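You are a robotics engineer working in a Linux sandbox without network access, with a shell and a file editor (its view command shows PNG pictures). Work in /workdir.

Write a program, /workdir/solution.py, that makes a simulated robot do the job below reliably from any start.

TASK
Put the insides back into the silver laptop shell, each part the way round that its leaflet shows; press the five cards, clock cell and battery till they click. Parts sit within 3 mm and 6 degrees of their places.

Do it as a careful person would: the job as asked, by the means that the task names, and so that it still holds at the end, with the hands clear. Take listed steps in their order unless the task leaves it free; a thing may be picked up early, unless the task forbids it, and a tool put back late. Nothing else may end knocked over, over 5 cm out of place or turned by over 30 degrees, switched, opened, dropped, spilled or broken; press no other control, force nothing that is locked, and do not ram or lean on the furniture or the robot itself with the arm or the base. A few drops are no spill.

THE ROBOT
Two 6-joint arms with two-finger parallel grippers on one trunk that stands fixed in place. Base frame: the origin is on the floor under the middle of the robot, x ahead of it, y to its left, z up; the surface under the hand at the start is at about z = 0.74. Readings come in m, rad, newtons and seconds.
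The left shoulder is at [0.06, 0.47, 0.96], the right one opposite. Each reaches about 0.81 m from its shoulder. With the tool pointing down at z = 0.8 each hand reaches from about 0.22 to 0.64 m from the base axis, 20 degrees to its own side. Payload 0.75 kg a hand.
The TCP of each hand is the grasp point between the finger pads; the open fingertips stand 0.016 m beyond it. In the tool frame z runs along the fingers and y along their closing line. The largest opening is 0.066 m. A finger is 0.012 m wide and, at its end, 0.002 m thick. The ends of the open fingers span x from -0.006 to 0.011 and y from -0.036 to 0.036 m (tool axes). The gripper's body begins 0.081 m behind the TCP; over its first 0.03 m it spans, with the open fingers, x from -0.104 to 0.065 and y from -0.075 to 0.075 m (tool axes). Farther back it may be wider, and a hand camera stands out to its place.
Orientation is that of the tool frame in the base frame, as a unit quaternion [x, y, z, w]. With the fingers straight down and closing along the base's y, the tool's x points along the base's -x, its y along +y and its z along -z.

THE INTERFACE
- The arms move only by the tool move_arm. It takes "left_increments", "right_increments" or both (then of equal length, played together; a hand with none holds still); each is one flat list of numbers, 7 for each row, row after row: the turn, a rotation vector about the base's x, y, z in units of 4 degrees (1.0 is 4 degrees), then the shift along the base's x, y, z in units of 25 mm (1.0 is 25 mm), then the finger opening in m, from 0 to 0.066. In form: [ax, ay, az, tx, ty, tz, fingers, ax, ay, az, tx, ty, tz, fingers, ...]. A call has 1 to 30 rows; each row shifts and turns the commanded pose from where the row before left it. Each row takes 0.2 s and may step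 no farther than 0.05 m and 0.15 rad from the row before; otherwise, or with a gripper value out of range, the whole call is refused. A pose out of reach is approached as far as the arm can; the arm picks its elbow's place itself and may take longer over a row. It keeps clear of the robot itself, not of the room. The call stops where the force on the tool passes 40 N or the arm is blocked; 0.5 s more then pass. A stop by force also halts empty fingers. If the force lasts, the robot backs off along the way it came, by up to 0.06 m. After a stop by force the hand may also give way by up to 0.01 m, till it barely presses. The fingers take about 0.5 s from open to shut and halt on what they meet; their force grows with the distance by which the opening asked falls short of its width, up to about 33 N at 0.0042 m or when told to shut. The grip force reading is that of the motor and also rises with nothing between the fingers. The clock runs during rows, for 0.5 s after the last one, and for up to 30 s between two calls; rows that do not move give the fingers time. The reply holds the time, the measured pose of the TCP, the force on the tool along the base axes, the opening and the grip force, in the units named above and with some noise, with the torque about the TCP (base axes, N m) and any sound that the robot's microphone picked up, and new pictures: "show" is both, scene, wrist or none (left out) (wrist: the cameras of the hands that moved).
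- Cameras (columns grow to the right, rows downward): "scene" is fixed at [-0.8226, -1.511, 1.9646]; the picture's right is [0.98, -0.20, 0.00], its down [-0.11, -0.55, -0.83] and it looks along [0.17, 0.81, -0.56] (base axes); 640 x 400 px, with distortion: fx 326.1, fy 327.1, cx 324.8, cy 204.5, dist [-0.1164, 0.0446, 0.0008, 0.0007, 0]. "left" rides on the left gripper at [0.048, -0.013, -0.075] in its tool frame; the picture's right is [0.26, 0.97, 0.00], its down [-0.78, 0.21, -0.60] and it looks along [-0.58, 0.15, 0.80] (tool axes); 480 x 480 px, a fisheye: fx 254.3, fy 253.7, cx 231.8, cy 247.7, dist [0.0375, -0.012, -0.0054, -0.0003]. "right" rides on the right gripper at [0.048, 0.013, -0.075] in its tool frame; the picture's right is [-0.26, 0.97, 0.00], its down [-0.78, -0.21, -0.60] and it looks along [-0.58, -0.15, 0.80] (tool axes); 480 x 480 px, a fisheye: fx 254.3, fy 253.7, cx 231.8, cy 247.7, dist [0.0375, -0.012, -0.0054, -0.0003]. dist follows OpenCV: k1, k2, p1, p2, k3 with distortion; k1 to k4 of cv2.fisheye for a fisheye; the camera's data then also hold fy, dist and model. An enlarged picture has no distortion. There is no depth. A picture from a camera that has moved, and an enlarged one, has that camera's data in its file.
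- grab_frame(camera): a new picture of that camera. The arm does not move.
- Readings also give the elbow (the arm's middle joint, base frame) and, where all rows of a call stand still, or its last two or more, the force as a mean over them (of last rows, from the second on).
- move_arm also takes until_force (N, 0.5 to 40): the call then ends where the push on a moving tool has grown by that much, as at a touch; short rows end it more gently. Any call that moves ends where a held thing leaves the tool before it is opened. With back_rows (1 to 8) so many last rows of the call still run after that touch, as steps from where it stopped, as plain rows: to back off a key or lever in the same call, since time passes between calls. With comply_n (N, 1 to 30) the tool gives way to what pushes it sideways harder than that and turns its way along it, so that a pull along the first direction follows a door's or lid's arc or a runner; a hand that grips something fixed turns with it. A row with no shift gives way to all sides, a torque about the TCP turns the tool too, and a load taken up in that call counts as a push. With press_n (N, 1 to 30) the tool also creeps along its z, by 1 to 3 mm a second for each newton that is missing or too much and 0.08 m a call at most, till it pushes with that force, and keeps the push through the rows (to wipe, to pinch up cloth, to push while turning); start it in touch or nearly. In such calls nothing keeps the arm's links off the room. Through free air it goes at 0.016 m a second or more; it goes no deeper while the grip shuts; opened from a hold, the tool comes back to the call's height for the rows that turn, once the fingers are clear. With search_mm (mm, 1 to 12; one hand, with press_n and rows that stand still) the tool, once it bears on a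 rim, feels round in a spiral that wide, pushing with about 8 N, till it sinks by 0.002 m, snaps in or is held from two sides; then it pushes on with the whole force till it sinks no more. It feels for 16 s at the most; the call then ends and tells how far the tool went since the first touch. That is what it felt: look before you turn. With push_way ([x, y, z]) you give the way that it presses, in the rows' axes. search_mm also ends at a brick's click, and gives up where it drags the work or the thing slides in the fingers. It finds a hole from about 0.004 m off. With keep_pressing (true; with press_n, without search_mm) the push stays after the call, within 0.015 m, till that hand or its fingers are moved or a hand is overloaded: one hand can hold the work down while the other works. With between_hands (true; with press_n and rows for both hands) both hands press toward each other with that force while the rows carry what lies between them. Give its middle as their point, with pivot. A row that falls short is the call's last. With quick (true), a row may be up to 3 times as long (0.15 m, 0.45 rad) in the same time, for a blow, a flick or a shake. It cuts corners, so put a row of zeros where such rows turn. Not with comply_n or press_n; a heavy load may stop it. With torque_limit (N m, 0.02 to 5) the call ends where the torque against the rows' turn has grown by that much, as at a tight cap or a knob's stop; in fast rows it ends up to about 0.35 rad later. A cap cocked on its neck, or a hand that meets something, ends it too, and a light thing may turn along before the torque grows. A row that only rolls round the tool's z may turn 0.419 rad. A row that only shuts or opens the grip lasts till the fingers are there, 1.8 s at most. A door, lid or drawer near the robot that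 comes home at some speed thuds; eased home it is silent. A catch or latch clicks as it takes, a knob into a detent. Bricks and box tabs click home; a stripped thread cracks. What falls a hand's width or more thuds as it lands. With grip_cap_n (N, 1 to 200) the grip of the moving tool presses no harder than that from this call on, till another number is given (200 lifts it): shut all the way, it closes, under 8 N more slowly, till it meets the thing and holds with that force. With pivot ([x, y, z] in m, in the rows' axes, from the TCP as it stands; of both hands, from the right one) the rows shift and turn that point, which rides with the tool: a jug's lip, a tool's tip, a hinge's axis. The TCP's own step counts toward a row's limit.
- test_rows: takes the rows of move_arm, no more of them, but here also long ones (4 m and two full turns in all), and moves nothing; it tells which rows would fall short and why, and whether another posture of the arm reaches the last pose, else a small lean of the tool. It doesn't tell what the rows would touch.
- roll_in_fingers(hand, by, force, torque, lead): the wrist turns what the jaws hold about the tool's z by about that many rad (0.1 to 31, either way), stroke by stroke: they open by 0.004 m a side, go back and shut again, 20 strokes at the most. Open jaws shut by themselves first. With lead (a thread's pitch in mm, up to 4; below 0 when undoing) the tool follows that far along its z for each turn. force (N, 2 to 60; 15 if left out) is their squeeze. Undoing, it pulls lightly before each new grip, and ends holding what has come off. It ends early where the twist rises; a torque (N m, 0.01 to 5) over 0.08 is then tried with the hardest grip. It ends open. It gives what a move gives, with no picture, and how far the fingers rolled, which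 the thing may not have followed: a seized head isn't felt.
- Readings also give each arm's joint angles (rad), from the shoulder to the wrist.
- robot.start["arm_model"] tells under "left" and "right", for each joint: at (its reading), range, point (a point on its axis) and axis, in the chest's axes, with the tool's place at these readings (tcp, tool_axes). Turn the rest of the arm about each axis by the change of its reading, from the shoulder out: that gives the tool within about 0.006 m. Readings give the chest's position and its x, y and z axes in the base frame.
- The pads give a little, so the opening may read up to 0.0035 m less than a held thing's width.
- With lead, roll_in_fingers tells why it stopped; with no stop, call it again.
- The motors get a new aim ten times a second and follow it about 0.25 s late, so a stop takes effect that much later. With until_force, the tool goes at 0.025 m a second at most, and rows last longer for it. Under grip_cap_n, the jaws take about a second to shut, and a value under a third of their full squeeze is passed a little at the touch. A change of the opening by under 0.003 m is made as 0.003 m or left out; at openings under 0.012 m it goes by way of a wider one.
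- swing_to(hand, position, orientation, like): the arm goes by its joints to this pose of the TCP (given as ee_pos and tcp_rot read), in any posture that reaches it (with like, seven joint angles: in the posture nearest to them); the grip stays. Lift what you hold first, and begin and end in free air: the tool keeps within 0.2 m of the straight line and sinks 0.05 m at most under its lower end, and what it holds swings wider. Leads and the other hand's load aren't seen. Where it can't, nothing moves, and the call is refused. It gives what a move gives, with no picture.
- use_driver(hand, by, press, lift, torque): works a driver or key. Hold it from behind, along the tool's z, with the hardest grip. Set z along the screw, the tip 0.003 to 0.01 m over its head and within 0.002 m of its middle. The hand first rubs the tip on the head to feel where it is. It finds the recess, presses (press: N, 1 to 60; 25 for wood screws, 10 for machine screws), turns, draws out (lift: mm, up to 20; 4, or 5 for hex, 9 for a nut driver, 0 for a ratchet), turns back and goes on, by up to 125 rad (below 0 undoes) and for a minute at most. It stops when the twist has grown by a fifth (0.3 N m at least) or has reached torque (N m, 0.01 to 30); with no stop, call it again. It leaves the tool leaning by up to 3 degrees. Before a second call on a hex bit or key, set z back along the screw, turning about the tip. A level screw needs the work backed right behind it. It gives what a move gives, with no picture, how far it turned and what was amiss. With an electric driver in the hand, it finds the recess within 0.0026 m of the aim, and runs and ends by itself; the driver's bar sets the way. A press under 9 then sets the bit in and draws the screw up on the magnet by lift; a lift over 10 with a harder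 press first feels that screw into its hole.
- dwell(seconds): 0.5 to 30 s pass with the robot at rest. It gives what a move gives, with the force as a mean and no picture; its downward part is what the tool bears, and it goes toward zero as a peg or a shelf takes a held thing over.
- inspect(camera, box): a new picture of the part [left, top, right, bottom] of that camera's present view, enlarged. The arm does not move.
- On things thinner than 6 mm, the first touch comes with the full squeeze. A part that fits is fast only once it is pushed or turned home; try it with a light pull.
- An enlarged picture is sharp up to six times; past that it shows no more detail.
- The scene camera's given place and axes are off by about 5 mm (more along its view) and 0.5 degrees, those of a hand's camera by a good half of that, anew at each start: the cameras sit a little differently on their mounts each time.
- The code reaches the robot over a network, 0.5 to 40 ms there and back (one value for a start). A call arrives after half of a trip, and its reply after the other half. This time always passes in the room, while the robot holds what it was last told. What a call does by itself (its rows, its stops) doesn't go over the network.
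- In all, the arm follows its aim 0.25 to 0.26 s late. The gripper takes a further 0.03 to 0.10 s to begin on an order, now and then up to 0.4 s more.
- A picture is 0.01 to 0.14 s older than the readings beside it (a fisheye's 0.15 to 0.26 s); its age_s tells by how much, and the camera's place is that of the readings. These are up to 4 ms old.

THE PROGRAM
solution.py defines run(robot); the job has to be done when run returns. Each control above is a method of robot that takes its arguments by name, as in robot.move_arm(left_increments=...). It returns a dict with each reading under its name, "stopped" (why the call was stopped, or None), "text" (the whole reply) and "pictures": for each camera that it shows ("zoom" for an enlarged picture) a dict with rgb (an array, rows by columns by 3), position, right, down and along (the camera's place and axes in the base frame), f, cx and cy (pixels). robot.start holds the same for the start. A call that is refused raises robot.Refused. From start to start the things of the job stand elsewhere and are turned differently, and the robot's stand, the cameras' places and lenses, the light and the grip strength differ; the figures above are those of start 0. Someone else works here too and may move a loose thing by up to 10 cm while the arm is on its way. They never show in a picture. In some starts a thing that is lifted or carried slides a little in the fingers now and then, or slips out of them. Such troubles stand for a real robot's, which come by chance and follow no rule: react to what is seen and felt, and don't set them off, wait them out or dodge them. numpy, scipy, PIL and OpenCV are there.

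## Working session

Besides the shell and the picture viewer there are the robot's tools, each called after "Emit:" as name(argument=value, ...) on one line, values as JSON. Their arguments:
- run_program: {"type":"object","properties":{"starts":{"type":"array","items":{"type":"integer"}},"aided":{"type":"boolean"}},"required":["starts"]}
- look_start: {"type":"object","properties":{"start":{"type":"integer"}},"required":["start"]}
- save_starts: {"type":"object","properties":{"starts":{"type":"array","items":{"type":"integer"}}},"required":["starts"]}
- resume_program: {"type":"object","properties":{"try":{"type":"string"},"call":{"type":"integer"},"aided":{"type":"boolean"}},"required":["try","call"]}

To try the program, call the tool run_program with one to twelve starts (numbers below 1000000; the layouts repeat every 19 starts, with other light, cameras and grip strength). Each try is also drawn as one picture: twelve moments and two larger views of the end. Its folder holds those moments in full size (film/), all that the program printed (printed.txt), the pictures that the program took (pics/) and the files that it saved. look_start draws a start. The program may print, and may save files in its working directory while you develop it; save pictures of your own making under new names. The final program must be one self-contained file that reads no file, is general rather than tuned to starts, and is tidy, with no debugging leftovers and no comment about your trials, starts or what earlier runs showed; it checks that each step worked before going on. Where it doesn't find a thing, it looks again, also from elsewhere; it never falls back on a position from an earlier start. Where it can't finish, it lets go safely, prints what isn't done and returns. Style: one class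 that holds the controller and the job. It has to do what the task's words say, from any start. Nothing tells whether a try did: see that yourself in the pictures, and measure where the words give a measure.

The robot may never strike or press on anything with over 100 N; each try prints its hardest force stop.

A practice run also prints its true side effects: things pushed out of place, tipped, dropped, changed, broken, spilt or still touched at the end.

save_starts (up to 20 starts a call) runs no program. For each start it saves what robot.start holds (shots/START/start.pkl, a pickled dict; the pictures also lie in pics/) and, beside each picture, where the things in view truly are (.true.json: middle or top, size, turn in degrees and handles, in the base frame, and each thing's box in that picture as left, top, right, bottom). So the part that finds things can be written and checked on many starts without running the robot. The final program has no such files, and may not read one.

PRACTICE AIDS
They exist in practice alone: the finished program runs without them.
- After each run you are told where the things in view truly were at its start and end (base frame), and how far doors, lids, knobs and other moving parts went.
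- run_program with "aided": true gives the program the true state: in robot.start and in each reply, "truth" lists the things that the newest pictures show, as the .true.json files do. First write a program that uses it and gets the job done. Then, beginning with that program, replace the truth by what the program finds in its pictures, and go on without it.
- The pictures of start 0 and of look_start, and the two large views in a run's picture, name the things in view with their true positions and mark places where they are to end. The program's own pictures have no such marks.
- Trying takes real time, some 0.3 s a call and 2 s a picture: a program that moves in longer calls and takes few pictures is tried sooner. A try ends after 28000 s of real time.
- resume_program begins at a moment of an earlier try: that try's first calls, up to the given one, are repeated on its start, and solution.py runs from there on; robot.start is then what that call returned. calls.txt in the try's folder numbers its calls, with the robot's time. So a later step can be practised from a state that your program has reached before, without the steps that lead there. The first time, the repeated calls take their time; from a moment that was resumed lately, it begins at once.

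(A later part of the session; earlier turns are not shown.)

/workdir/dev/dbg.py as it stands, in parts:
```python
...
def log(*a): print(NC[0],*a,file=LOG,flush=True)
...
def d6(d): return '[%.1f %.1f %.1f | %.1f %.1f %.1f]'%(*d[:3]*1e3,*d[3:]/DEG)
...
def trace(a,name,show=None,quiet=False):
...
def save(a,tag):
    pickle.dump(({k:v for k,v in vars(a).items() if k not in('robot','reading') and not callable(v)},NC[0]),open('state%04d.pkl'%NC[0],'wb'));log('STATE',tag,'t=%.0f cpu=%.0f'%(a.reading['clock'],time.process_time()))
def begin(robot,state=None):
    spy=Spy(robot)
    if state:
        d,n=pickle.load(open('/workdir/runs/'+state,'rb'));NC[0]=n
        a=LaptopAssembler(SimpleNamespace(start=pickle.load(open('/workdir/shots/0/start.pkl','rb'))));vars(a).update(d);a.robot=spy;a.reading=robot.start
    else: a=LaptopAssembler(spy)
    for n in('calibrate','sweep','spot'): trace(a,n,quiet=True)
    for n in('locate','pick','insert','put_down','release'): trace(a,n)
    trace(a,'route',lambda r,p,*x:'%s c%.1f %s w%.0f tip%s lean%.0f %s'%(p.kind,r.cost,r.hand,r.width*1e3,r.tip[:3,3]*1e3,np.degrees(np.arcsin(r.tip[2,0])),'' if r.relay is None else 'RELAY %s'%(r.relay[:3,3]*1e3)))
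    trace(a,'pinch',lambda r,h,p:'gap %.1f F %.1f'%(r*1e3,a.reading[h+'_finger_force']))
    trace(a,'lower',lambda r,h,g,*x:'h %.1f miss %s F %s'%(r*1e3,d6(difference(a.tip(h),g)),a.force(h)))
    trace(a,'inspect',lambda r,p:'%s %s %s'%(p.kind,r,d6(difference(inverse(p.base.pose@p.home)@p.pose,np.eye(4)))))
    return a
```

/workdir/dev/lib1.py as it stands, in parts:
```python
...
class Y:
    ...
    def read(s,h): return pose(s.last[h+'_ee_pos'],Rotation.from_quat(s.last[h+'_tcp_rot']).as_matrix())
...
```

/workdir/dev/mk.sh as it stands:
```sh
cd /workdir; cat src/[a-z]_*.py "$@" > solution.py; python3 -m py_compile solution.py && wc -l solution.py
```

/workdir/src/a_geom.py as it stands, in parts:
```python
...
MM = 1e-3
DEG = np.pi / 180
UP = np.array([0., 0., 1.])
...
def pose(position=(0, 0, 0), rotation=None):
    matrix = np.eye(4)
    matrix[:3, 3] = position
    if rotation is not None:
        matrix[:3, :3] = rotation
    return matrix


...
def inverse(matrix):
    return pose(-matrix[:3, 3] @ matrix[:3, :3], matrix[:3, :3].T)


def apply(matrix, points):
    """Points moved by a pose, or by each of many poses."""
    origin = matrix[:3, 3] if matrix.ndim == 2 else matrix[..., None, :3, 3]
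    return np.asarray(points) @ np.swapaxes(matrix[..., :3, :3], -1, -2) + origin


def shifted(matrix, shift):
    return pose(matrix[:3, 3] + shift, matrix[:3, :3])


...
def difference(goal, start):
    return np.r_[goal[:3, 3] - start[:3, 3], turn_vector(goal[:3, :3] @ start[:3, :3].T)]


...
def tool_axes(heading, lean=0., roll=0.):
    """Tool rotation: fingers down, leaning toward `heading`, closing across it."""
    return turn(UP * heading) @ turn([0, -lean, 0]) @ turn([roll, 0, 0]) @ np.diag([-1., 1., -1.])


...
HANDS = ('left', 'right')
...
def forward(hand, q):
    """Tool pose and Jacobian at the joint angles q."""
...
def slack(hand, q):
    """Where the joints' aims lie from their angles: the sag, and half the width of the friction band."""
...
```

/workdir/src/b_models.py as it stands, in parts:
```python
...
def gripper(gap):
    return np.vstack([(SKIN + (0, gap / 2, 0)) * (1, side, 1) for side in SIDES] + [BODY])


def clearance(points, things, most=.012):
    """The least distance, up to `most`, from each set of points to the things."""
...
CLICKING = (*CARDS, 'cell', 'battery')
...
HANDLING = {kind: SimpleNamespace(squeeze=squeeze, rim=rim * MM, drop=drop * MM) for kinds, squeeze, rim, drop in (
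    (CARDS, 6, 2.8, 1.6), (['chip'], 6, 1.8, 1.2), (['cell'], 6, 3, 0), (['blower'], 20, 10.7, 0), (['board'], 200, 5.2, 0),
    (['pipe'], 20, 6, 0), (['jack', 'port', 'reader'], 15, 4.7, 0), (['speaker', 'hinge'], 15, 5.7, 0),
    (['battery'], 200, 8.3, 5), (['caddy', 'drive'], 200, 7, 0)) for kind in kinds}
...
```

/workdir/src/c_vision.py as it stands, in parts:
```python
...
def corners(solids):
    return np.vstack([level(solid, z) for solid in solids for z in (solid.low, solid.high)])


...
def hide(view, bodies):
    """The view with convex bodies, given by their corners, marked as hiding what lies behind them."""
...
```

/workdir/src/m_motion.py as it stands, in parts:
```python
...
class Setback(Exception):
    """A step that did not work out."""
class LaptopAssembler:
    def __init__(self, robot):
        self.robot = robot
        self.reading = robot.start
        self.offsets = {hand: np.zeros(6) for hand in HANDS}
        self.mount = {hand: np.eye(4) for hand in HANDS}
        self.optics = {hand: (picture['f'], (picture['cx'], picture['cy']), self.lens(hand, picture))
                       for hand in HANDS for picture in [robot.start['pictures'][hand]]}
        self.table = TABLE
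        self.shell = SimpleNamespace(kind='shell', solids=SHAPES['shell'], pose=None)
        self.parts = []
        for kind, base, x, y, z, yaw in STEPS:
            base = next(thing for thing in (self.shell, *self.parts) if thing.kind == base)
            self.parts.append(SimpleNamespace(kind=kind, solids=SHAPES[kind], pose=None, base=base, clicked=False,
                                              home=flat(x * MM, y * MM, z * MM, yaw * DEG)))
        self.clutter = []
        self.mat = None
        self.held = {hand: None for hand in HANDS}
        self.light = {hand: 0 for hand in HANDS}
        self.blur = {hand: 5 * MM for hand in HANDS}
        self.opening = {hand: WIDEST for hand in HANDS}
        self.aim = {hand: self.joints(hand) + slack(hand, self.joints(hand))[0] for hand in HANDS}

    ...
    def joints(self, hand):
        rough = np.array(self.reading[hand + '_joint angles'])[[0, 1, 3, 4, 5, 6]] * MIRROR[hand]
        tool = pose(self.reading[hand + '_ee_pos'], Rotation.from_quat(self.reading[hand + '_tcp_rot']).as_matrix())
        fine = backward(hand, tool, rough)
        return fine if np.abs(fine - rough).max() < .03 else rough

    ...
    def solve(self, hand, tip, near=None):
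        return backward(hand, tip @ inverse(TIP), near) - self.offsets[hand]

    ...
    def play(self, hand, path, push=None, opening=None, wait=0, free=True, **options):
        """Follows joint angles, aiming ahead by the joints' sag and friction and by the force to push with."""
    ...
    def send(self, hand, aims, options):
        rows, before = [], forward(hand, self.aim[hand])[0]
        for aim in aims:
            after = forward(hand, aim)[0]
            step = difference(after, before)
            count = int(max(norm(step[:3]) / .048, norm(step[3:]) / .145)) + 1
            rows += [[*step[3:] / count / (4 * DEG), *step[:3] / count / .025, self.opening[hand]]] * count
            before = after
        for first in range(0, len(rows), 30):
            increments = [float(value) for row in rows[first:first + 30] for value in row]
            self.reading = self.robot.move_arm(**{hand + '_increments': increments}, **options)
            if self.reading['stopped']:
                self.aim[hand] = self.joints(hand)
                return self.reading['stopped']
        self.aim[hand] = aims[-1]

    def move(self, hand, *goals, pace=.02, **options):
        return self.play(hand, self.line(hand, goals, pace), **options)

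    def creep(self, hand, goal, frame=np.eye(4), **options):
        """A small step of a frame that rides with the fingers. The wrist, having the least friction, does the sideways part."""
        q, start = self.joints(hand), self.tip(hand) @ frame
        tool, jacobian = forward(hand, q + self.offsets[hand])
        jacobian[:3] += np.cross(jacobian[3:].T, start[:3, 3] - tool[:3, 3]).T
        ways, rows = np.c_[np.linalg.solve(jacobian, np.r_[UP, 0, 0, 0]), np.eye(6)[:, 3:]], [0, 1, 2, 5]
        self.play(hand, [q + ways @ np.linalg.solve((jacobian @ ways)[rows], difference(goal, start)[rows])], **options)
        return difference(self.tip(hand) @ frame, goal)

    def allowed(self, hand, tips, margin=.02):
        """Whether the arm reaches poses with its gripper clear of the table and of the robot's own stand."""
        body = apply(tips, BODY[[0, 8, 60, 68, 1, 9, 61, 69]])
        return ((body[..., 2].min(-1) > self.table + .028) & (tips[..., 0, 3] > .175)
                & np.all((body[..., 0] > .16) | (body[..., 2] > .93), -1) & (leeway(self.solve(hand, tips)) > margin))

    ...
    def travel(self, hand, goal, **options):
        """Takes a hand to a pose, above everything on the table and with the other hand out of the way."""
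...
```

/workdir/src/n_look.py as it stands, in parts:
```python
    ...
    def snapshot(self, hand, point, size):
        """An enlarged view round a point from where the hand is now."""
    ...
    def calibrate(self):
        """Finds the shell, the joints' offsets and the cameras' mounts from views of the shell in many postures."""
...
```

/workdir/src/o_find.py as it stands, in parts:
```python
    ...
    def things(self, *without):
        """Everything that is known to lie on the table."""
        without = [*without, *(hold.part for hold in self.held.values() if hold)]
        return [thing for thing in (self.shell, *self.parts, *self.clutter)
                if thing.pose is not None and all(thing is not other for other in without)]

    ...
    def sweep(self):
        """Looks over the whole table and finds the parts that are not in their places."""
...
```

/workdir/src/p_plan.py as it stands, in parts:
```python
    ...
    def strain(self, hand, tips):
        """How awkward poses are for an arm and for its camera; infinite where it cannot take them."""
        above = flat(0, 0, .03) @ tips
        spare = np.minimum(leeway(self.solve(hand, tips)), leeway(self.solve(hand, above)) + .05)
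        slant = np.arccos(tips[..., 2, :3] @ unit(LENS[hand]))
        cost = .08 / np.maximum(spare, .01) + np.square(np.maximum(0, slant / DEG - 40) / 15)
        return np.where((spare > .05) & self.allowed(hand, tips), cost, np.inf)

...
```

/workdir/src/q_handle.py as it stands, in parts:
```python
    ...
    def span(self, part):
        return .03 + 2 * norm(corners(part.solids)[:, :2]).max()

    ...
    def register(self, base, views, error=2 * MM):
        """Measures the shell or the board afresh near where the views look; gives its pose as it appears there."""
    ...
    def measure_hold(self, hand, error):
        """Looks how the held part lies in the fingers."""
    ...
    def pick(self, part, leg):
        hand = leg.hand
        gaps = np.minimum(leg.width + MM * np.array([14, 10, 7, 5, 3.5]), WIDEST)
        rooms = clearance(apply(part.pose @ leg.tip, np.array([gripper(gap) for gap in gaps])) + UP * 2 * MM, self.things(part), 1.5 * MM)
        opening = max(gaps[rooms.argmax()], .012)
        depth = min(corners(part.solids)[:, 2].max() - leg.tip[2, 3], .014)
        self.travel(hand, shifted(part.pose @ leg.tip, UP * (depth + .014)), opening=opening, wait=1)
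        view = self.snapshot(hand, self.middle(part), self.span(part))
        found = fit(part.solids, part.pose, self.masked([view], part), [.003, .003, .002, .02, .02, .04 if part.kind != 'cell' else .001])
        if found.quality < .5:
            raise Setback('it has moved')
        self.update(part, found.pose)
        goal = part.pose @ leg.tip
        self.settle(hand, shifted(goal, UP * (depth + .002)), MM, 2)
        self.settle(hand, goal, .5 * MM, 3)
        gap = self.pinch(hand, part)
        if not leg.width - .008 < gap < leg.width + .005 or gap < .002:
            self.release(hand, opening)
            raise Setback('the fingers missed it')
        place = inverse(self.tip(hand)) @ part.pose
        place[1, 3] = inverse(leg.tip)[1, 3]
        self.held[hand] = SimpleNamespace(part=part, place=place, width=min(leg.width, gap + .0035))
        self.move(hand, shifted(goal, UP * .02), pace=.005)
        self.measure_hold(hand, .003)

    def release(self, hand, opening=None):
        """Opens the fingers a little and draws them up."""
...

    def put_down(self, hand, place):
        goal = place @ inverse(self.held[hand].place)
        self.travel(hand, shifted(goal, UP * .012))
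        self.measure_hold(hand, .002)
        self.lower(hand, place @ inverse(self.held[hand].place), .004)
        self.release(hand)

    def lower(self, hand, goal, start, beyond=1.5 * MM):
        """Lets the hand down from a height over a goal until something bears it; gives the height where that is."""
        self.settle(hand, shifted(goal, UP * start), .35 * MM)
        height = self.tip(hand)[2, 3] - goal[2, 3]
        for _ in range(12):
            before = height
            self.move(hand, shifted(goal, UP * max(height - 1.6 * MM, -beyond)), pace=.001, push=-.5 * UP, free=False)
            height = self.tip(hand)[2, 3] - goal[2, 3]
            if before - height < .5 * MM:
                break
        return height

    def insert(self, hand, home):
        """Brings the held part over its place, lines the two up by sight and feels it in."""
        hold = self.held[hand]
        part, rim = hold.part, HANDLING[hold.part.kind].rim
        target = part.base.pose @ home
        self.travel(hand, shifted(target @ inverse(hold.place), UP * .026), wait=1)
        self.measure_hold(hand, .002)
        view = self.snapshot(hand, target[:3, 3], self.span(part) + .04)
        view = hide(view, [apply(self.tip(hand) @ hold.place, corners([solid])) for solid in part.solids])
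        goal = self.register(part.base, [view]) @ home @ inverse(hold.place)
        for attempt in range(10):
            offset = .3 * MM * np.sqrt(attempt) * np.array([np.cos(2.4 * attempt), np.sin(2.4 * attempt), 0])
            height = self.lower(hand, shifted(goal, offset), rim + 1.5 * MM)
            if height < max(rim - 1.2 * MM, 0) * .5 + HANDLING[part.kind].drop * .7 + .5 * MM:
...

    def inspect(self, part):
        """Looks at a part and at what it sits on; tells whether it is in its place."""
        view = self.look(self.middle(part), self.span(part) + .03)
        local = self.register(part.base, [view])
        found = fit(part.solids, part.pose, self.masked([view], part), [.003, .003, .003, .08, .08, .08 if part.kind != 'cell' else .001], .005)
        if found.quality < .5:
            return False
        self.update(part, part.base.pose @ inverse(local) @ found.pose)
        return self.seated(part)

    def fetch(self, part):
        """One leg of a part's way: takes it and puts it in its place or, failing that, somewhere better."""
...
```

```bash
cd /workdir; python3 - <<'E'
p='src/m_motion.py';s=open(p).read()
a=s.index('    def creep(');b=s.index('    def allowed(')
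s=s[:a]+'''    def steering(self, hand, goal):
        """What the held part, or else the fingertips, lack to a goal in x, y, z and turn, and the joint steps for each of these.
        The wrist, which has the least friction, does the sideways part."""
        place = self.tip(hand) @ self.held[hand].place if self.held[hand] else self.tip(hand)
        tool, jacobian = forward(hand, self.joints(hand) + self.offsets[hand])
        jacobian[:3] += np.cross(jacobian[3:].T, (place - tool)[:3, 3]).T
        steps, rows = np.c_[np.linalg.solve(jacobian, np.r_[UP, 0, 0, 0]), np.eye(6)[:, 3:]], [0, 1, 2, 5]
        return difference(goal, place)[rows], steps @ np.linalg.inv((jacobian @ steps)[rows])

    def lower(self, hand, goal, stop, pace=1.3 * MM, lag=0.):
        """Lets the hand down, in line with a goal, to a height over it or until something bears it.
        Gives the height reached and how far the aim has gone beyond."""
        miss, steps = self.steering(hand, goal)
        for _ in range(25):
            sink, before = min(pace, -miss[2] - stop), miss[2]
            if sink < .4 * MM or lag > 1.9 * MM:
                break
            self.send(hand, [self.aim[hand] + steps @ (miss * (.6, .6, 0, .6) - (0, 0, sink, 0))], {})
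            miss, steps = self.steering(hand, goal)
            lag = max(0, lag + sink + before - miss[2])
        return -miss[2], lag

    def hop(self, hand, goal, shift, lag):
        """Lifts the hand off what bears it and sets it down again a little aside."""
        steps = self.steering(hand, goal)[1]
        rest = self.aim[hand] + steps[:, 2] * (lag - 1.6 * MM)
        rise = steps[:, 2] * 4 * MM + 2 * slack(hand, self.joints(hand))[1] * np.clip(steps[:, 2] * 3, -1, 1)
        aside, swing = steps @ shift, np.array([0, 0, 0, .004, 0, .01])
        self.send(hand, [rest + rise, rest + rise + aside + swing, rest + rise + aside + swing, rest + rise / 2 + aside, rest + aside], {})

'''+s[b:]
s=s.replace("""            if self.reading['stopped']:
""","""            self.clicks += 'click' in self.reading['text']
            if self.reading['stopped']:
""")
s=s.replace("        self.mat = None\n","        self.mat = None\n        self.clicks = 0\n")
open(p,'w').write(s)
p='src/q_handle.py';s=open(p).read()
s=s.replace("""        self.settle(hand, shifted(goal, UP * (depth + .002)), MM, 2)
        self.settle(hand, goal, .5 * MM, 3)
""","""        self.move(hand, shifted(goal, UP * max(depth + .002, .006)), pace=.004)
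        self.lower(hand, goal, 0, max(2 * MM, depth / 4))
""")
a=s.index('    def put_down(');b=s.index('    def inspect(')
s=s[:a]+'''    def put_down(self, hand, place):
        self.travel(hand, shifted(place @ inverse(self.held[hand].place), UP * .012))
        self.move(hand, shifted(place @ inverse(self.held[hand].place), UP * .004), pace=.004)
        self.lower(hand, place, -.01)
        self.release(hand)

    def insert(self, hand, home):
        """Brings the held part over its place, lines the two up by sight and feels it in."""
        hold = self.held[hand]
        part, handling = hold.part, HANDLING[hold.part.kind]
        target = part.base.pose @ home
        self.travel(hand, shifted(target @ inverse(hold.place), UP * .026), wait=1)
        self.measure_hold(hand, .002)
        view = self.snapshot(hand, target[:3, 3], self.span(part) + .04)
        view = hide(view, [apply(self.tip(hand) @ hold.place, corners([solid])) for solid in part.solids])
        goal = self.register(part.base, [view]) @ home
        self.move(hand, shifted(goal @ inverse(hold.place), UP * (handling.rim + 4.5 * MM)), pace=.005)
        height, lag = self.lower(hand, goal, -.004)
        depth, top, spot = handling.rim - handling.drop, height, np.zeros(4)
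        for count in range(1, 40):
            if height < handling.drop + .3 * depth or height < top - .7 * depth:
                break
            before, radius = spot, MM * (.25 + .3 * np.sqrt(count % 13) * (1 + count // 13 * .3))
            spot = radius * np.array([np.cos(2.4 * count), np.sin(2.4 * count), 0, .7 * np.sin(count) / self.span(part)])
            self.hop(hand, goal, (spot - before + .5 * (before + self.steering(hand, goal)[0])) * (1, 1, 0, 1), lag)
            reached = -self.steering(hand, goal)[0][2]
            lag = 1.6 * MM + reached - height
            height, lag = self.lower(hand, goal, -.004) if reached < height - .6 * MM else (reached, lag)
            top = max(top, height)
        self.release(hand)

'''+s[b:]
s+='''
    def press(self, part):
        """Presses a part down with the shut fingers, harder and harder, until it clicks."""
        options = [part.pose @ pose(UP * corners(part.solids)[:, 2].max(), tool_axes(heading * DEG, lean * DEG))
                   for heading in range(0, 360, 30) for lean in range(-18, 49, 6)]
        tips = np.array([shifted(tip, UP * abs(tip[2, 0]) * 5 * MM) for tip in options])
        free = clearance(apply(tips, gripper(0)), self.things(part)) > 2 * MM
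        costs = np.array([self.strain(hand, tips) + 4 * tips[:, 2, 0] ** 2 + np.where(free, 0, np.inf) for hand in HANDS])
        if not np.isfinite(costs).any():
            raise Setback('it cannot be reached to press it')
        hand, tip = HANDS[costs.argmin() // len(tips)], tips[costs.argmin() % len(tips)]
        self.travel(hand, shifted(tip, UP * .02), opening=0, grip_cap_n=10)
        self.move(hand, shifted(tip, UP * .005), pace=.005)
        self.lower(hand, tip, -.004, 2 * MM)
        q, clicks = self.joints(hand), self.clicks
        for force in (8, 13, 18, 24, 30):
            if self.clicks > clicks or self.play(hand, [self.solve(hand, shifted(self.tip(hand), -UP * MM), q)] * 2, -UP * force, free=False):
                break
        part.clicked = self.clicks > clicks
        self.move(hand, shifted(self.tip(hand), UP * .02), pace=.005)
        return part.clicked
'''
open(p,'w').write(s)
p='dev/dbg.py';s=open(p).read()
s=s.replace("""'h %.1f miss %s F %s'%(r*1e3,d6(difference(a.tip(h),g)),a.force(h)))""","""'h %.1f lag %.1f miss %s F %s'%(r[0]*1e3,r[1]*1e3,a.steering(h,g)[0]*1e3,a.force(h)))
    trace(a,'hop',lambda r,h,g,*x:'miss %s'%(a.steering(h,g)[0]*1e3))
    trace(a,'press',lambda r,p:'%s %s'%(p.kind,r))""")
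open(p,'w').write(s)
E
cat > dev/t15.py <<'E'
def job(a,parts):
    for p in parts:
        if p.kind in('caddy','drive'): continue
        ok=False
        for k in range(3):
            save(a,p.kind)
            try:
                if a.fetch(p):
                    ok=True
                    if p.kind in CLICKING: ok=a.press(p)
                    break
            except Setback as e:
                log('SETBACK',e)
                for h in HANDS:
                    if a.held[h]: a.put_down(h,a.held[h].part.pose)
        print(p.kind,ok,k,end='; ')
        if not ok and p.kind=='board': break
    save(a,'end')
def run(robot):
    a=begin(robot);a.calibrate();a.sweep();job(a,a.parts)
E
bash dev/mk.sh dev/dbg.py dev/t15.py
```

```text
1328 solution.py
```

Emit:
run_program(starts=[3,9], aided=true)

```text
start 3: the program ran to its end; ended at 1744 s after 1273 calls; force stops 0; side effects: none; picture: runs/038_start3/film.png
truly, at the start (base frame, m): silver laptop shell middle [0.363, 0.001, 0.749], turned -93.0 degrees; blue main board middle [0.299, 0.289, 0.748], turned -90.0 degrees; black blower middle [0.259, 0.488, 0.745], turned -36.0 degrees; disk caddy middle [0.384, 0.432, 0.745], turned -99.0 degrees; slim disc drive middle [0.294, -0.334, 0.747], turned -104.0 degrees; card reader middle [0.273, -0.478, 0.744], turned 129.0 degrees; small port board middle [0.638, -0.456, 0.744], turned 59.0 degrees; yellow charging jack middle [0.307, -0.228, 0.747], turned -102.0 degrees; small speaker middle [0.654, 0.263, 0.746], turned 102.0 degrees; left lid hinge middle [0.563, 0.481, 0.766], turned 0.0 degrees; small speaker middle [0.535, -0.172, 0.746], turned -170.0 degrees; right lid hinge middle [0.688, 0.348, 0.766], turned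 -163.0 degrees; copper heat pipe middle [0.489, 0.28, 0.746], turned -97.0 degrees; dual core chip middle [0.531, -0.464, 0.755], turned -2.0 degrees; long battery block middle [0.558, 0.025, 0.749], turned -79.0 degrees; memory card middle [0.538, -0.268, 0.754], turned -92.0 degrees
truly, at the end (base frame, m): silver laptop shell middle [0.362, 0.0, 0.749], turned -93.0 degrees; blue main board middle [0.338, 0.025, 0.756], turned -93.0 degrees; black blower middle [0.402, 0.126, 0.749], turned -93.0 degrees; disk caddy middle [0.384, 0.432, 0.745], turned -99.0 degrees; slim disc drive middle [0.294, -0.334, 0.747], turned -104.0 degrees; card reader middle [0.265, -0.086, 0.748], turned -93.0 degrees; small port board middle [0.26, -0.158, 0.748], turned -93.0 degrees; yellow charging jack middle [0.246, -0.13, 0.751], turned -93.0 degrees; small speaker middle [0.451, -0.128, 0.75], turned -94.0 degrees; left lid hinge middle [0.448, -0.167, 0.776], turned 87.0 degrees; right lid hinge middle [0.466, 0.155, 0.776], turned 89.0 degrees; copper heat pipe middle [0.401, 0.11, 0.752], turned -93.0 degrees; dual core chip middle [0.397, 0.057, 0.753], turned -93.0 degrees; long battery block middle [0.326, 0.311, 0.749], turned 149.0 degrees; memory card middle [0.353, -0.23, 0.741], turned 149.0 degrees; memory card middle [0.295, -0.023, 0.754], turned -93.0 degrees
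blower True 0; jack True 0; board True 0; chip True 2; pipe True 0; memory False 2; memory False 1; cell False 2; modem False 2; radio False 2; storage False 2; port True 0; reader True 0; speaker False 2; speaker True 1; battery False 2; hinge True 0; hinge True 2;

start 9: the program crashed; ended at 1175 s after 747 calls; force stops 0; side effects: lap ram a is still touched; picture: runs/038_start9/film.png
truly, at the start (base frame, m): silver laptop shell middle [0.421, 0.04, 0.749], turned -89.0 degrees; blue main board middle [0.354, 0.369, 0.748], turned -95.0 degrees; black blower middle [0.329, 0.545, 0.745], turned -86.0 degrees; disk caddy middle [0.444, 0.527, 0.745], turned 101.0 degrees; slim disc drive middle [0.316, -0.251, 0.747], turned 165.0 degrees; card reader middle [0.396, -0.404, 0.744], turned -58.0 degrees; small port board middle [0.292, -0.381, 0.744], turned -64.0 degrees; yellow charging jack middle [0.268, -0.084, 0.747], turned -32.0 degrees; small speaker middle [0.712, 0.35, 0.746], turned 12.0 degrees; left lid hinge middle [0.695, 0.496, 0.766], turned 149.0 degrees; small speaker middle [0.605, -0.086, 0.746], turned -115.0 degrees; right lid hinge middle [0.694, 0.422, 0.766], turned 77.0 degrees; copper heat pipe middle [0.586, 0.324, 0.751], turned -59.0 degrees; dual core chip middle [0.657, -0.421, 0.755], turned -6.0 degrees; long battery block middle [0.628, 0.073, 0.749], turned -88.0 degrees; memory card middle [0.677, -0.226, 0.754], turned -96.0 degrees
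truly, at the end (base frame, m): silver laptop shell middle [0.419, 0.041, 0.749], turned -89.0 degrees; blue main board middle [0.394, 0.063, 0.756], turned -89.0 degrees; black blower middle [0.451, 0.169, 0.749], turned -90.0 degrees; disk caddy middle [0.444, 0.527, 0.745], turned 101.0 degrees; slim disc drive middle [0.316, -0.251, 0.747], turned 165.0 degrees; card reader middle [0.396, -0.404, 0.744], turned -58.0 degrees; small port board middle [0.292, -0.381, 0.744], turned -64.0 degrees; yellow charging jack middle [0.313, -0.097, 0.751], turned -90.0 degrees; small speaker middle [0.712, 0.35, 0.746], turned 12.0 degrees; left lid hinge middle [0.695, 0.496, 0.766], turned 149.0 degrees; small speaker middle [0.605, -0.086, 0.746], turned -115.0 degrees; right lid hinge middle [0.694, 0.422, 0.766], turned 77.0 degrees; copper heat pipe middle [0.457, 0.149, 0.756], turned -89.0 degrees; long battery block middle [0.628, 0.073, 0.749], turned -88.0 degrees; memory card middle [0.678, -0.22, 0.773], turned -96.0 degrees; memory card middle [0.442, 0.015, 0.754], turned -89.0 degrees
blower False 2; jack True 1; board True 2; chip False 2; pipe False 2; memory False 2; Traceback (most recent call last):
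  File "<frozen runpy>", line 203, in _run_module_as_main
  File "<frozen runpy>", line 88, in _run_code
  File "solution.py", line 1328, in run
    a=begin(robot);a.calibrate();a.sweep();job(a,a.parts)
                                           ~~~^^^^^^^^^^^
  File "solution.py", line 1316, in job
    if a.fetch(p):
       ~~~~~~~^^^
  File "solution.py", line 1228, in fetch
    self.put_down(leg.hand, part.pose)
    ~~~~~~~~~~~~~^^^^^^^^^^^^^^^^^^^^^
  File "solution.py", line 1286, in g
    try: r=f(*x,**k)
           ~^^^^^^^^
  File "solution.py", line 1179, in put_down
    self.travel(hand, shifted(place @ inverse(self.held[hand].place), UP * .012))
                                              ^^^^^^^^^^^^^^^^^^^^^
AttributeError: 'NoneType' object has no attribute 'place'
```

```bash
cd /workdir; ls -la --time-style=full-iso runs/038_start3/{solution.py,state0080.pkl,log.txt} runs/038_start9/{solution.py,log.txt} 2>&1 | cut -c30-; ls -la --time-style=full-iso runs/038_start*/state* | cut -c42-62,75- | sed -n '1p;20p;45p;46p;60p'; wc -l runs/038_start3/log.txt; grep -v '     fit' runs/038_start3/log.txt | grep -v '> \(locate\|release\|pick\|spot\)' | cut -c1-130 | head -150
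```

```text
9 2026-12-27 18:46:18.087185472 +0000 runs/038_start3/log.txt
0 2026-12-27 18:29:57.825763530 +0000 runs/038_start3/solution.py
2 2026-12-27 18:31:38.736267246 +0000 runs/038_start3/state0080.pkl
9 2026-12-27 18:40:36.239934859 +0000 runs/038_start9/log.txt
0 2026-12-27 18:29:57.988829751 +0000 runs/038_start9/solution.py
 18:31:38.736267246 +8_start3/state0080.pkl
 18:39:02.283931425 +8_start3/state0665.pkl
 18:34:56.458357760 +8_start9/state0288.pkl
 18:35:22.705896596 +8_start9/state0332.pkl
897 runs/038_start3/log.txt
0  > calibrate
44  > sweep
80 STATE blower t=147 cpu=38
82    route blower c0.8 left w60 tip[-0.3  0.   4. ] lean12 
89    lower h -0.3 lag 0.1 miss [-0.4 -0.5  0.3  4.1] F [0.2 1.5 3.5]
90    pinch gap 59.1 F 19.2
92    route blower c0.5 left w60 tip[ 0.1 -0.1  3.4] lean12 
92  > insert left
108    lower h 1.0 lag 2.1 miss [ 0.4 -0.6 -1.   0.9] F [-2.8  3.5  3.5]
113    inspect blower True [-0.6 -0.3 0.1 | -0.2 0.4 -0.1]
113 STATE jack t=212 cpu=39
113  > sweep
152    route jack c0.7 right w12 tip[-0.  -0.1  7. ] lean6 
160    lower h 0.2 lag 0.7 miss [-0.9 -1.  -0.2 -1.6] F [-1.1 -0.3  3.1]
161    pinch gap 11.2 F 14.5
163    route jack c0.8 right w12 tip[-0.2  0.5  6.1] lean6 
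163  > insert right
174    lower h 2.6 lag 2.2 miss [ 0.5  0.7 -2.6  2.9] F [-3.1 -6.   5.4]
175    hop miss [-0.2 -2.4 -4.  -8.5]
176    hop miss [ 0.2 -0.1 -3.7 -6.9]
177    hop miss [-1.5 -0.5 -4.1 -0.8]
178    hop miss [ 0.7 -0.2 -5.5 11.2]
179    hop miss [-1.  -0.8 -6.2 17.3]
180    hop miss [ 1.  -0.4 -5.6 -0.8]
181    hop miss [  0.7   0.6  -5.8 -10.9]
182    hop miss [ -1.7  -1.4  -6.6 -10.5]
183    hop miss [ 1.1 -0.9 -8.3 -8.5]
184    hop miss [ 0.1  2.2 -8.3 11. ]
185    hop miss [ 1.5  0.6 -8.  11.2]
186    hop miss [ 0.9 -0.3 -8.6  9.3]
187    hop miss [ 0.2  0.5 -8.5 -2.7]
188    hop miss [  0.2  -0.3  -8.1 -12.6]
189    hop miss [-0.3  0.4 -7.2 -0.8]
197    lower h -0.8 lag 2.4 miss [-0.3  0.1  0.8 -5.4] F [-0.1 -1.5  7.9]
202    inspect jack True [-0.2 0.0 1.0 | 0.6 -0.6 0.6]
202 STATE board t=346 cpu=69
204    route board c0.6 left w26 tip[-0.1  0.   5.5] lean-6 
212    lower h 0.1 lag 0.5 miss [-1.1  0.  -0.1  0.8] F [-1.6  1.9  3.2]
213    pinch gap 25.4 F 32.9
215    route board c0.3 left w26 tip[ 0.1 -0.2  4.8] lean-6 
215  > insert left
223    lower h 9.0 lag 2.5 miss [-0.6  2.  -9.  -1.4] F [-2.4  2.   0.6]
224    hop miss [ -1.8  -0.3 -10.3   1.4]
225    hop miss [ -0.6  -0.  -10.5  -4.4]
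226    hop miss [ 0.1 -1.4 -9.7  1.1]
230    lower h 6.8 lag 2.4 miss [-0.   0.9 -6.8 -1.7] F [-1.5  2.3  2. ]
235    inspect board True [-0.7 0.0 0.8 | -0.1 -0.6 0.0]
235 STATE chip t=382 cpu=70
237    route chip c1.5 right w35 tip[-2.7  0.   1. ] lean18 
244    lower h 0.2 lag 0.8 miss [-0.8  0.6 -0.2  1. ] F [2.6 0.6 1.6]
245    pinch gap 34.7 F 6.8
247    route chip c1.7 right w35 tip[-4.2 -0.1  0. ] lean18 
247  > insert right
256    lower h 3.5 lag 2.2 miss [-0.7 -0.4 -3.5  0.2] F [ -9.9 -12.7   5.6]
257    hop miss [-1.5 -2.4 -5.4 -0.6]
258    hop miss [ 0.1  1.  -4.5 -7.7]
260    lower h 4.1 lag 2.2 miss [-1.  -0.3 -4.1 -1.5] F [-3.5 -4.5  3. ]
265    inspect chip False [0.1 -0.3 0.6 | -0.1 0.6 -0.0]
265 STATE chip t=421 cpu=70
267    route chip c1.7 left w35 tip[-0.   0.6  0. ] lean6 
275    lower h -0.1 lag 0.0 miss [ 1.  -1.2  0.1  2.8] F [-4.1  4.9  4.5]
276    pinch gap 34.3 F 8.4
278    route chip c7.1 left w35 tip[ 0.2  0.3 -1.1] lean6 RELAY [410.  280.  740.4]
278  > put_down left
282    lower h 2.4 lag 2.1 miss [-0.4  0.1 -2.4 -5. ] F [-4.3  2.7  6.7]
285 STATE chip t=457 cpu=73
287    route chip c0.9 left w35 tip[-0.   0.6  0. ] lean6 
293    lower h 0.2 lag 0.7 miss [-0.7  0.4 -0.2  1.5] F [-5.6  3.4  2.6]
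294    pinch gap 34.7 F 6.6
296    route chip c0.9 left w35 tip[-0.2 -2.1 -0.3] lean6 
296  > insert left
306    lower h 0.0 lag 2.0 miss [ 0.2 -0.2 -0.  -1.8] F [-5.5  6.5  5.4]
309    STOPPED stopped in row 3 (left hand): the held thing left the tool; the commanded pose is now the measured one
311    inspect chip True [-0.2 -0.0 0.5 | -0.1 0.7 0.2]
311 STATE pipe t=486 cpu=73
313    route pipe c0.9 left w8 tip[-9.9 28.  10. ] lean6 
319    lower h 4.9 lag 2.6 miss [ 0.1 -1.7 -4.9  1.8] F [-5.2  2.9  8.3]
320    pinch gap 7.3 F 24.4
322    route pipe c0.3 left w8 tip[-15.8  28.2  13.2] lean6 
322  > insert left
336    lower h -1.3 lag 2.4 miss [-0.4 -0.2  1.3 -0.6] F [-3.1  4.1  6.5]
341    inspect pipe True [0.9 0.4 -1.8 | -1.3 -0.3 -0.6]
341 STATE memory t=521 cpu=74
343    route memory c1.4 right w30 tip[ 0.   0.2 -0.2] lean-6 
349    lower h -1.1 lag 0.0 miss [ 0.1  0.7  1.1 -2.2] F [-0.6  0.7  2.7]
350    pinch gap 29.7 F 3.5
352    route memory c7.6 right w30 tip[ 0.1 -1.2 -4.3] lean-5 RELAY [ 350.  -230.   740.4]
352  > put_down right
356    lower h 4.8 lag 2.5 miss [-1.1 -0.9 -4.8 -4. ] F [-2.  -1.8  8.6]
359 STATE memory t=550 cpu=78
361    route memory c1.3 right w30 tip[-0.   0.2 -0.2] lean6 
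369    lower h 0.4 lag 2.2 miss [-1.   0.2 -0.4  0.8] F [-1.6 -3.4  5.8]
370    pinch gap 29.7 F 5.8
372    route memory c1.3 right w30 tip[-0.1 -0.3 -0.3] lean5 
372  > insert right
382    lower h 1.1 lag 1.9 miss [ 0.9  0.1 -1.1 -0.6] F [-4.6 -7.6  2.6]
387    inspect memory False [-0.0 -0.3 1.4 | 0.6 0.6 -0.1]
387 STATE memory t=588 cpu=78
389    route memory c1.8 right w30 tip[-0.   0.2 -0.2] lean6 
395    lower h 0.2 lag 0.8 miss [-0.  -0.8 -0.2  4. ] F [1.4 1.1 2.6]
396    pinch gap 29.4 F 7.1
398    route memory c7.5 right w30 tip[ 0.2 -0.3 -1.8] lean6 RELAY [ 350.  -230.   740.4]
398  > put_down right
403    lower h 2.8 lag 2.8 miss [-0.6 -0.6 -2.8  6.4] F [-2.3 -2.1  9.6]
406 STATE memory t=613 cpu=82
408    route memory c1.3 right w30 tip[ 0.  -0.  -0.7] lean0 
413    lower h 0.1 lag 0.0 miss [ 0.2 -0.1 -0.1  3.9] F [-0.5  0.   3.5]
414    pinch gap 29.4 F 6.9
416    route memory c9.1 right w30 tip[ 0.2  1.7 -1.2] lean1 RELAY [ 350.  -140.   744.4]
416  > put_down right
422    lower h 1.2 lag 2.6 miss [ 0.2  0.4 -1.2  1. ] F [-0.6  0.7 11.5]
425 STATE memory t=644 cpu=85
427    route memory c1.7 right w30 tip[ 0.  -0.  -0.7] lean0 
433    lower h 0.3 lag 0.3 miss [ 0.1  1.5 -0.3 -3.2] F [-1.6 -1.4  5. ]
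434    pinch gap 29.7 F 4.6
436    route memory c1.0 right w30 tip[-0.  -1.4 -0.8] lean-0 
436  > insert right
448    lower h 0.5 lag 2.1 miss [ 0.6  0.4 -0.5 -2.4] F [-3.4 -8.9  6.8]
453    inspect memory True [0.3 -0.0 1.0 | 0.2 0.3 0.2]
460    lower h -2.0 lag 3.3 miss [-0.8 -0.4  2.  -0.6] F [-1.6 -0.5  5.9]
466    press memory False
466 STATE cell t=695 cpu=86
468    route cell c1.4 right w20 tip[-0.5  0.   0.8] lean6 
473    lower h 2.3 lag 1.9 miss [-0.1  0.9 -2.3  2. ] F [-5.8 -1.6  2.5]
474    pinch gap 2.6 F 6.8
477   SETBACK in pick the fingers missed it
477 SETBACK the fingers missed it
477 STATE cell t=718 cpu=91
479    route cell c1.4 right w20 tip[-0.5  0.   0.8] lean6 
481   SETBACK in pick it has moved
481 SETBACK it has moved
481 STATE cell t=727 cpu=96
483    route cell c1.5 right w20 tip[-0.5  0.   0.8] lean6 
485   SETBACK in pick it has moved
485 SETBACK it has moved
485 STATE modem t=736 cpu=100
487    route modem c0.7 right w22 tip[-0.6  0.   0.3] lean-12 
493    lower h 0.2 lag 0.2 miss [ 0.2 -0.9 -0.2  0.7] F [ 0.4 -0.6  2.8]
494    pinch gap 21.5 F 6.4
496    route modem c0.5 right w22 tip[ 0.2 -0.3 -0.2] lean-12 
496  > insert right
502    lower h 6.5 lag 2.3 miss [-0.5 -1.9 -6.5  3. ] F [-2.2 -4.3  2.6]
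503    hop miss [  0.7  -1.9  -5.9 -11.6]
504    hop miss [ 0.  -0.3 -7.  -9.7]
505    hop miss [-1.1 -2.4 -9.8  0.7]
506    hop miss [ 1.9 -0.2 -9.3  2.7]
507    hop miss [ -0.2   0.6 -10.6  10.8]
508    hop miss [  1.2   0.2 -12.9  -2.4]
509    hop miss [  0.2   0.1 -15.3  -7.4]
510    hop miss [ -0.7  -1.3 -16.9 -11.1]
```

```bash
cd /workdir; grep -v '     fit' runs/038_start3/log.txt | grep -v '> \(locate\|release\|pick\|spot\|insert\)\|hop miss\|STATE\|in pick' | cut -c1-110 | sed -n '112,260p'; grep -c SOUND runs/038_start*/log.txt
```

```text
618    route radio c0.5 right w27 tip[-0.3 -0.  -0.5] lean12 
627    lower h 4.0 lag 2.1 miss [-0.4 -0.7 -4.   0.1] F [-3.9 -4.6  2.9]
660    lower h 58.0 lag 3.2 miss [ -0.9  -0.3 -58.   -0. ] F [-1.1  0.   1.2]
665    inspect radio False [0.4 0.3 57.5 | -0.2 0.3 -0.2]
672    route radio c0.7 left w27 tip[ 0.1  0.  -0.2] lean-6 
678    lower h -0.0 lag 0.0 miss [-0.3 -1.1  0.   2.2] F [-1.   0.6  2.8]
679    pinch gap 26.4 F 6.2
681    route radio c0.3 left w27 tip[-1.5 -0.2  0.2] lean-5 
693    lower h 0.7 lag 2.5 miss [-0.4  0.9 -0.7  5.3] F [ 0.3 -1.9  6.4]
698    inspect radio False [-0.1 -0.4 1.2 | -0.3 1.2 0.2]
700    route radio c0.7 left w27 tip[ 0.1 -0.  -0.2] lean6 
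708    lower h -0.2 lag 0.7 miss [-0.3 -0.1  0.2  4.6] F [ 0.6 -1.4  3.2]
709    pinch gap 26.4 F 7.2
711    route radio c0.5 left w27 tip[-1.4  0.1 -2.4] lean6 
721    lower h 2.0 lag 2.2 miss [-0.5  0.9 -2.  -3.3] F [ 1.1 -0.5  3.6]
729    lower h 1.2 lag 2.6 miss [-0.9  0.7 -1.2  2.1] F [-2.   3.7  6.3]
734    inspect radio False [-0.2 -0.3 0.5 | 0.3 1.8 0.4]
736    route storage c0.9 right w42 tip[-0.6  0.   0.3] lean12 
743    lower h 0.1 lag 1.1 miss [ 0.2  0.2 -0.1 -0.5] F [2.2 0.8 3.1]
744    pinch gap 41.6 F 7.0
746    route storage c1.5 right w42 tip[-0.6  0.  -3.1] lean12 
754    lower h 6.4 lag 2.1 miss [-0.9 -0.3 -6.4  2.4] F [-1.2 -1.4  2.5]
769    lower h 21.0 lag 1.9 miss [ -1.7  -1.6 -21.    1.8] F [0.3 0.7 1.7]
774    inspect storage False [-0.0 -1.7 13.1 | 0.6 0.4 -2.5]
776    route storage c1.1 left w42 tip[ 0.6 -0.   0.3] lean12 
783    lower h -0.5 lag 0.0 miss [ 0.5 -1.   0.5  1.3] F [-4.4  4.5  2.7]
784    pinch gap 41.6 F 3.9
786    route storage c1.1 left w42 tip[ 0.5  0.2 -0.8] lean12 
797    lower h 0.3 lag 2.3 miss [-0.3  0.3 -0.3  0.7] F [-5.   8.5  5.9]
802    inspect storage False [-0.2 0.0 2.4 | 0.4 0.1 0.1]
804    route storage c1.2 left w42 tip[ 2.  -0.   1.3] lean24 
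810    lower h -0.7 lag 0.3 miss [-0.6 -0.9  0.7 -1.8] F [-1.8  2.1  3.6]
811    pinch gap 41.6 F 6.7
813    route storage c1.1 left w42 tip[ 1.1 -0.  -0.1] lean23 
823    lower h 2.3 lag 2.2 miss [-1.4  0.2 -2.3 -1.9] F [-1.2  0.   3.7]
828    lower h 1.8 lag 2.2 miss [-0.2 -0.3 -1.8  2.9] F [-2.8  2.3  4.5]
833    inspect storage False [0.0 -0.2 2.4 | 0.3 0.7 0.6]
835    route port c1.1 right w34 tip[ 5.3 -0.   3.5] lean12 
839    lower h 6.8 lag 2.5 miss [-2.3  0.1 -6.8  1. ] F [-3.2  1.   2.4]
840    pinch gap 33.0 F 12.6
842    route port c0.4 right w34 tip[ 5.6 -0.1  6.6] lean11 
857    lower h -0.2 lag 2.1 miss [-0.4 -0.6  0.2 -1.1] F [-3.1 -3.9  2.9]
862    inspect port True [-0.4 -0.4 -0.2 | 0.6 0.5 0.0]
864    route reader c1.1 right w54 tip[ 0.  -3.7  3.5] lean-12 
872    lower h -1.0 lag 0.0 miss [1.6 0.4 1.  3.1] F [-2.7  1.3  3.9]
873    pinch gap 53.5 F 12.5
875    route reader c0.8 right w54 tip[ 0.  -1.8  2. ] lean-12 
885    lower h 2.2 lag 2.0 miss [-0.  -0.  -2.2 -0.9] F [ 1.5 -0.1  3.3]
890    lower h -0.4 lag 2.3 miss [ 0.2  0.6  0.4 -2.8] F [-1.2 -6.2 10.1]
895    inspect reader True [-0.1 -0.3 -0.8 | 0.1 0.5 -0.0]
897    route speaker c4.8 right w24 tip[-0.   0.1  4.5] lean6 RELAY [320.  -80.  744.4]
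906    lower h -1.7 lag 0.0 miss [ 1.3  0.5  1.7 -1.3] F [-5.  -2.1  2.7]
907    pinch gap 23.1 F 12.9
909    route speaker c4.6 right w24 tip[ 0.2 -1.   2.4] lean6 RELAY [320.  -80.  744.4]
909  > put_down right
916    lower h -0.0 lag 2.2 miss [0.1 1.1 0.  3.9] F [-5.  -6.4  7.6]
921    route speaker c1.1 left w24 tip[ 0.  -0.3  5. ] lean-12 
927    lower h -1.5 lag 0.0 miss [ 1.5 -1.8  1.5  2. ] F [-6.1 13.3  3.4]
928    pinch gap 23.4 F 12.6
930    route speaker c0.7 left w24 tip[-0.1  0.5  2.3] lean-12 
940    lower h 5.0 lag 3.1 miss [-0.8  0.9 -5.   0.6] F [-6.5  7.2  5.6]
948    lower h 5.5 lag 2.2 miss [-0.9  1.1 -5.5  0.8] F [-0.6  1.7  2.6]
964    lower h 5.0 lag 2.2 miss [ 0.3  0.3 -5.   4.4] F [-0.6  2.6  3.6]
969    inspect speaker False [-0.0 -0.4 2.2 | -2.3 1.2 180.0]
971    route speaker c0.8 left w24 tip[-0.  -0.3  5. ] lean12 
978    lower h 6.4 lag 3.7 miss [-1.3  1.4 -6.4 -1. ] F [0.3 0.6 2.2]
979    pinch gap 23.4 F 12.4
981 SETBACK it is not in the fingers as it should be
981  > put_down left
988    lower h 0.2 lag 2.3 miss [ 0.1 -0.1 -0.2 -3.9] F [-3.8  3.3  6.7]
993    route speaker c4.8 left w24 tip[-0.   0.4  5.5] lean18 RELAY [320.  -80.  744.4]
1000    lower h 0.4 lag 1.2 miss [-0.2 -0.  -0.4 -0.4] F [ 2.1 -1.5  2. ]
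1001    pinch gap 23.4 F 12.9
1003    route speaker c4.4 left w24 tip[-0.5 -0.7  3.7] lean20 RELAY [320.  -80.  744.4]
1003  > put_down left
1010    lower h 0.8 lag 2.4 miss [-0.4  1.1 -0.8  1.2] F [-6.3  9.5  3.9]
1015    route speaker c0.7 right w24 tip[-0.  -0.1  4.5] lean6 
1023    lower h -0.3 lag 0.0 miss [-0.1  0.9  0.3  0.4] F [-3.1 -4.2  2.7]
1024    pinch gap 23.4 F 13.2
1026    route speaker c0.4 right w24 tip[-0.2 -1.1  3.2] lean2 
1041    lower h -0.3 lag 3.0 miss [-0.2 -0.5  0.3 -1.6] F [-1.1 -2.5  6.8]
1046    inspect speaker True [0.1 -0.1 0.5 | -0.6 0.3 -179.9]
1050    route battery c2.3 left w44 tip[ 0.6 -0.   9.5] lean30 
1058    lower h -2.1 lag 0.0 miss [ 1.2 -0.7  2.1 -0. ] F [-13.    9.5   3.7]
1059    pinch gap 43.6 F 33.1
1061    route battery c4.7 left w44 tip[ 0.1 -0.   7.3] lean30 RELAY [290.  310.  740.4]
1061  > put_down left
1070    lower h -0.2 lag 2.3 miss [-0.3 -0.   0.2 -0.2] F [-1.6  1.8  4.7]
1075    route battery c1.5 left w44 tip[ 0.4 -0.   8.5] lean18 
1084    lower h -0.7 lag 0.2 miss [ 1.  -1.1  0.7 -2.3] F [-5.1  1.8  3. ]
1085    pinch gap 43.6 F 32.9
1087    route battery c4.7 left w44 tip[ 2.1 -0.1  7.4] lean19 RELAY [320.  310.  740.4]
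1087  > put_down left
1095    lower h -0.4 lag 3.0 miss [-1.1  0.6  0.4 -0.8] F [-2.1  0.6  7.9]
1100    route battery c1.5 left w44 tip[ 0.4 -0.   8.5] lean18 
1109    lower h -0.3 lag 0.4 miss [-0.   0.2  0.3 -2.8] F [-0.8  0.5  1.7]
1110    pinch gap 43.6 F 32.4
1112    route battery c4.7 left w44 tip[ 0.1 -0.1  7.9] lean19 RELAY [320.  310.  740.4]
1112  > put_down left
1118    lower h -0.2 lag 2.4 miss [-0.2 -0.1  0.2  4. ] F [-5.6  3.5  4.9]
1123    route hinge c0.9 left w12 tip[11.1  0.  26.5] lean18 
1132    lower h 1.1 lag 2.1 miss [-0.7 -1.6 -1.1 -2.1] F [-1.8  1.5  3.1]
1133    pinch gap 11.2 F 12.4
1135    route hinge c0.2 left w12 tip[12.4 -0.1 24.9] lean22 
1146    lower h 2.8 lag 2.2 miss [-0.1  0.3 -2.8 -0.3] F [ 2.  -0.8  6.2]
1190    inspect hinge True [0.1 1.2 0.3 | -0.4 1.2 2.2]
1192    route hinge c4.2 left w6 tip[11.5  0.4 26.5] lean18 RELAY [ 320.  -110.   744.4]
1200    lower h -1.0 lag 0.0 miss [ 0.9 -0.   1.   0.3] F [-4.2 -1.   2.8]
1201    pinch gap 5.0 F 17.1
1203    route hinge c3.8 left w6 tip[12.5  0.3 23.4] lean19 RELAY [ 320.  -110.   744.4]
1203  > put_down left
1207    lower h 1.9 lag 2.8 miss [-1.9  1.7 -1.9  1.2] F [-3.9  4.1  2.1]
1212    route hinge c0.4 right w6 tip[11.5 -0.  25. ] lean0 
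1220    lower h 2.5 lag 2.1 miss [-1.5 -2.1 -2.5 -1.9] F [0.7 1.5 2.4]
1221    pinch gap 5.3 F 14.2
1223    route hinge c0.2 right w6 tip[12.  -2.8 27. ] lean-1 
1237    lower h 1.1 lag 2.1 miss [ 0.2  0.7 -1.1  1.5] F [-4.3 -2.5  7.4]
1242    inspect hinge False [0.6 -5.2 0.6 | -6.6 0.9 0.2]
1244    route hinge c0.4 right w6 tip[11.5  0.1 25.5] lean-6 
1252    lower h -1.3 lag 0.0 miss [1.6 0.9 1.3 0.7] F [-4.1 -3.1  2.8]
1253    pinch gap 5.3 F 15.9
1255    route hinge c0.2 right w6 tip[11.5  2.  23.5] lean-3 
1262    lower h 11.6 lag 3.1 miss [ -1.3  -0.4 -11.6   0.2] F [1.6 0.9 6.8]
1268    lower h 4.2 lag 2.1 miss [ 0.3  0.4 -4.2 -4.3] F [-5.1 -4.8  6.3]
1273    inspect hinge True [0.6 -0.3 -0.1 | 0.0 0.6 0.2]
runs/038_start3/log.txt:0
runs/038_start9/log.txt:0
```

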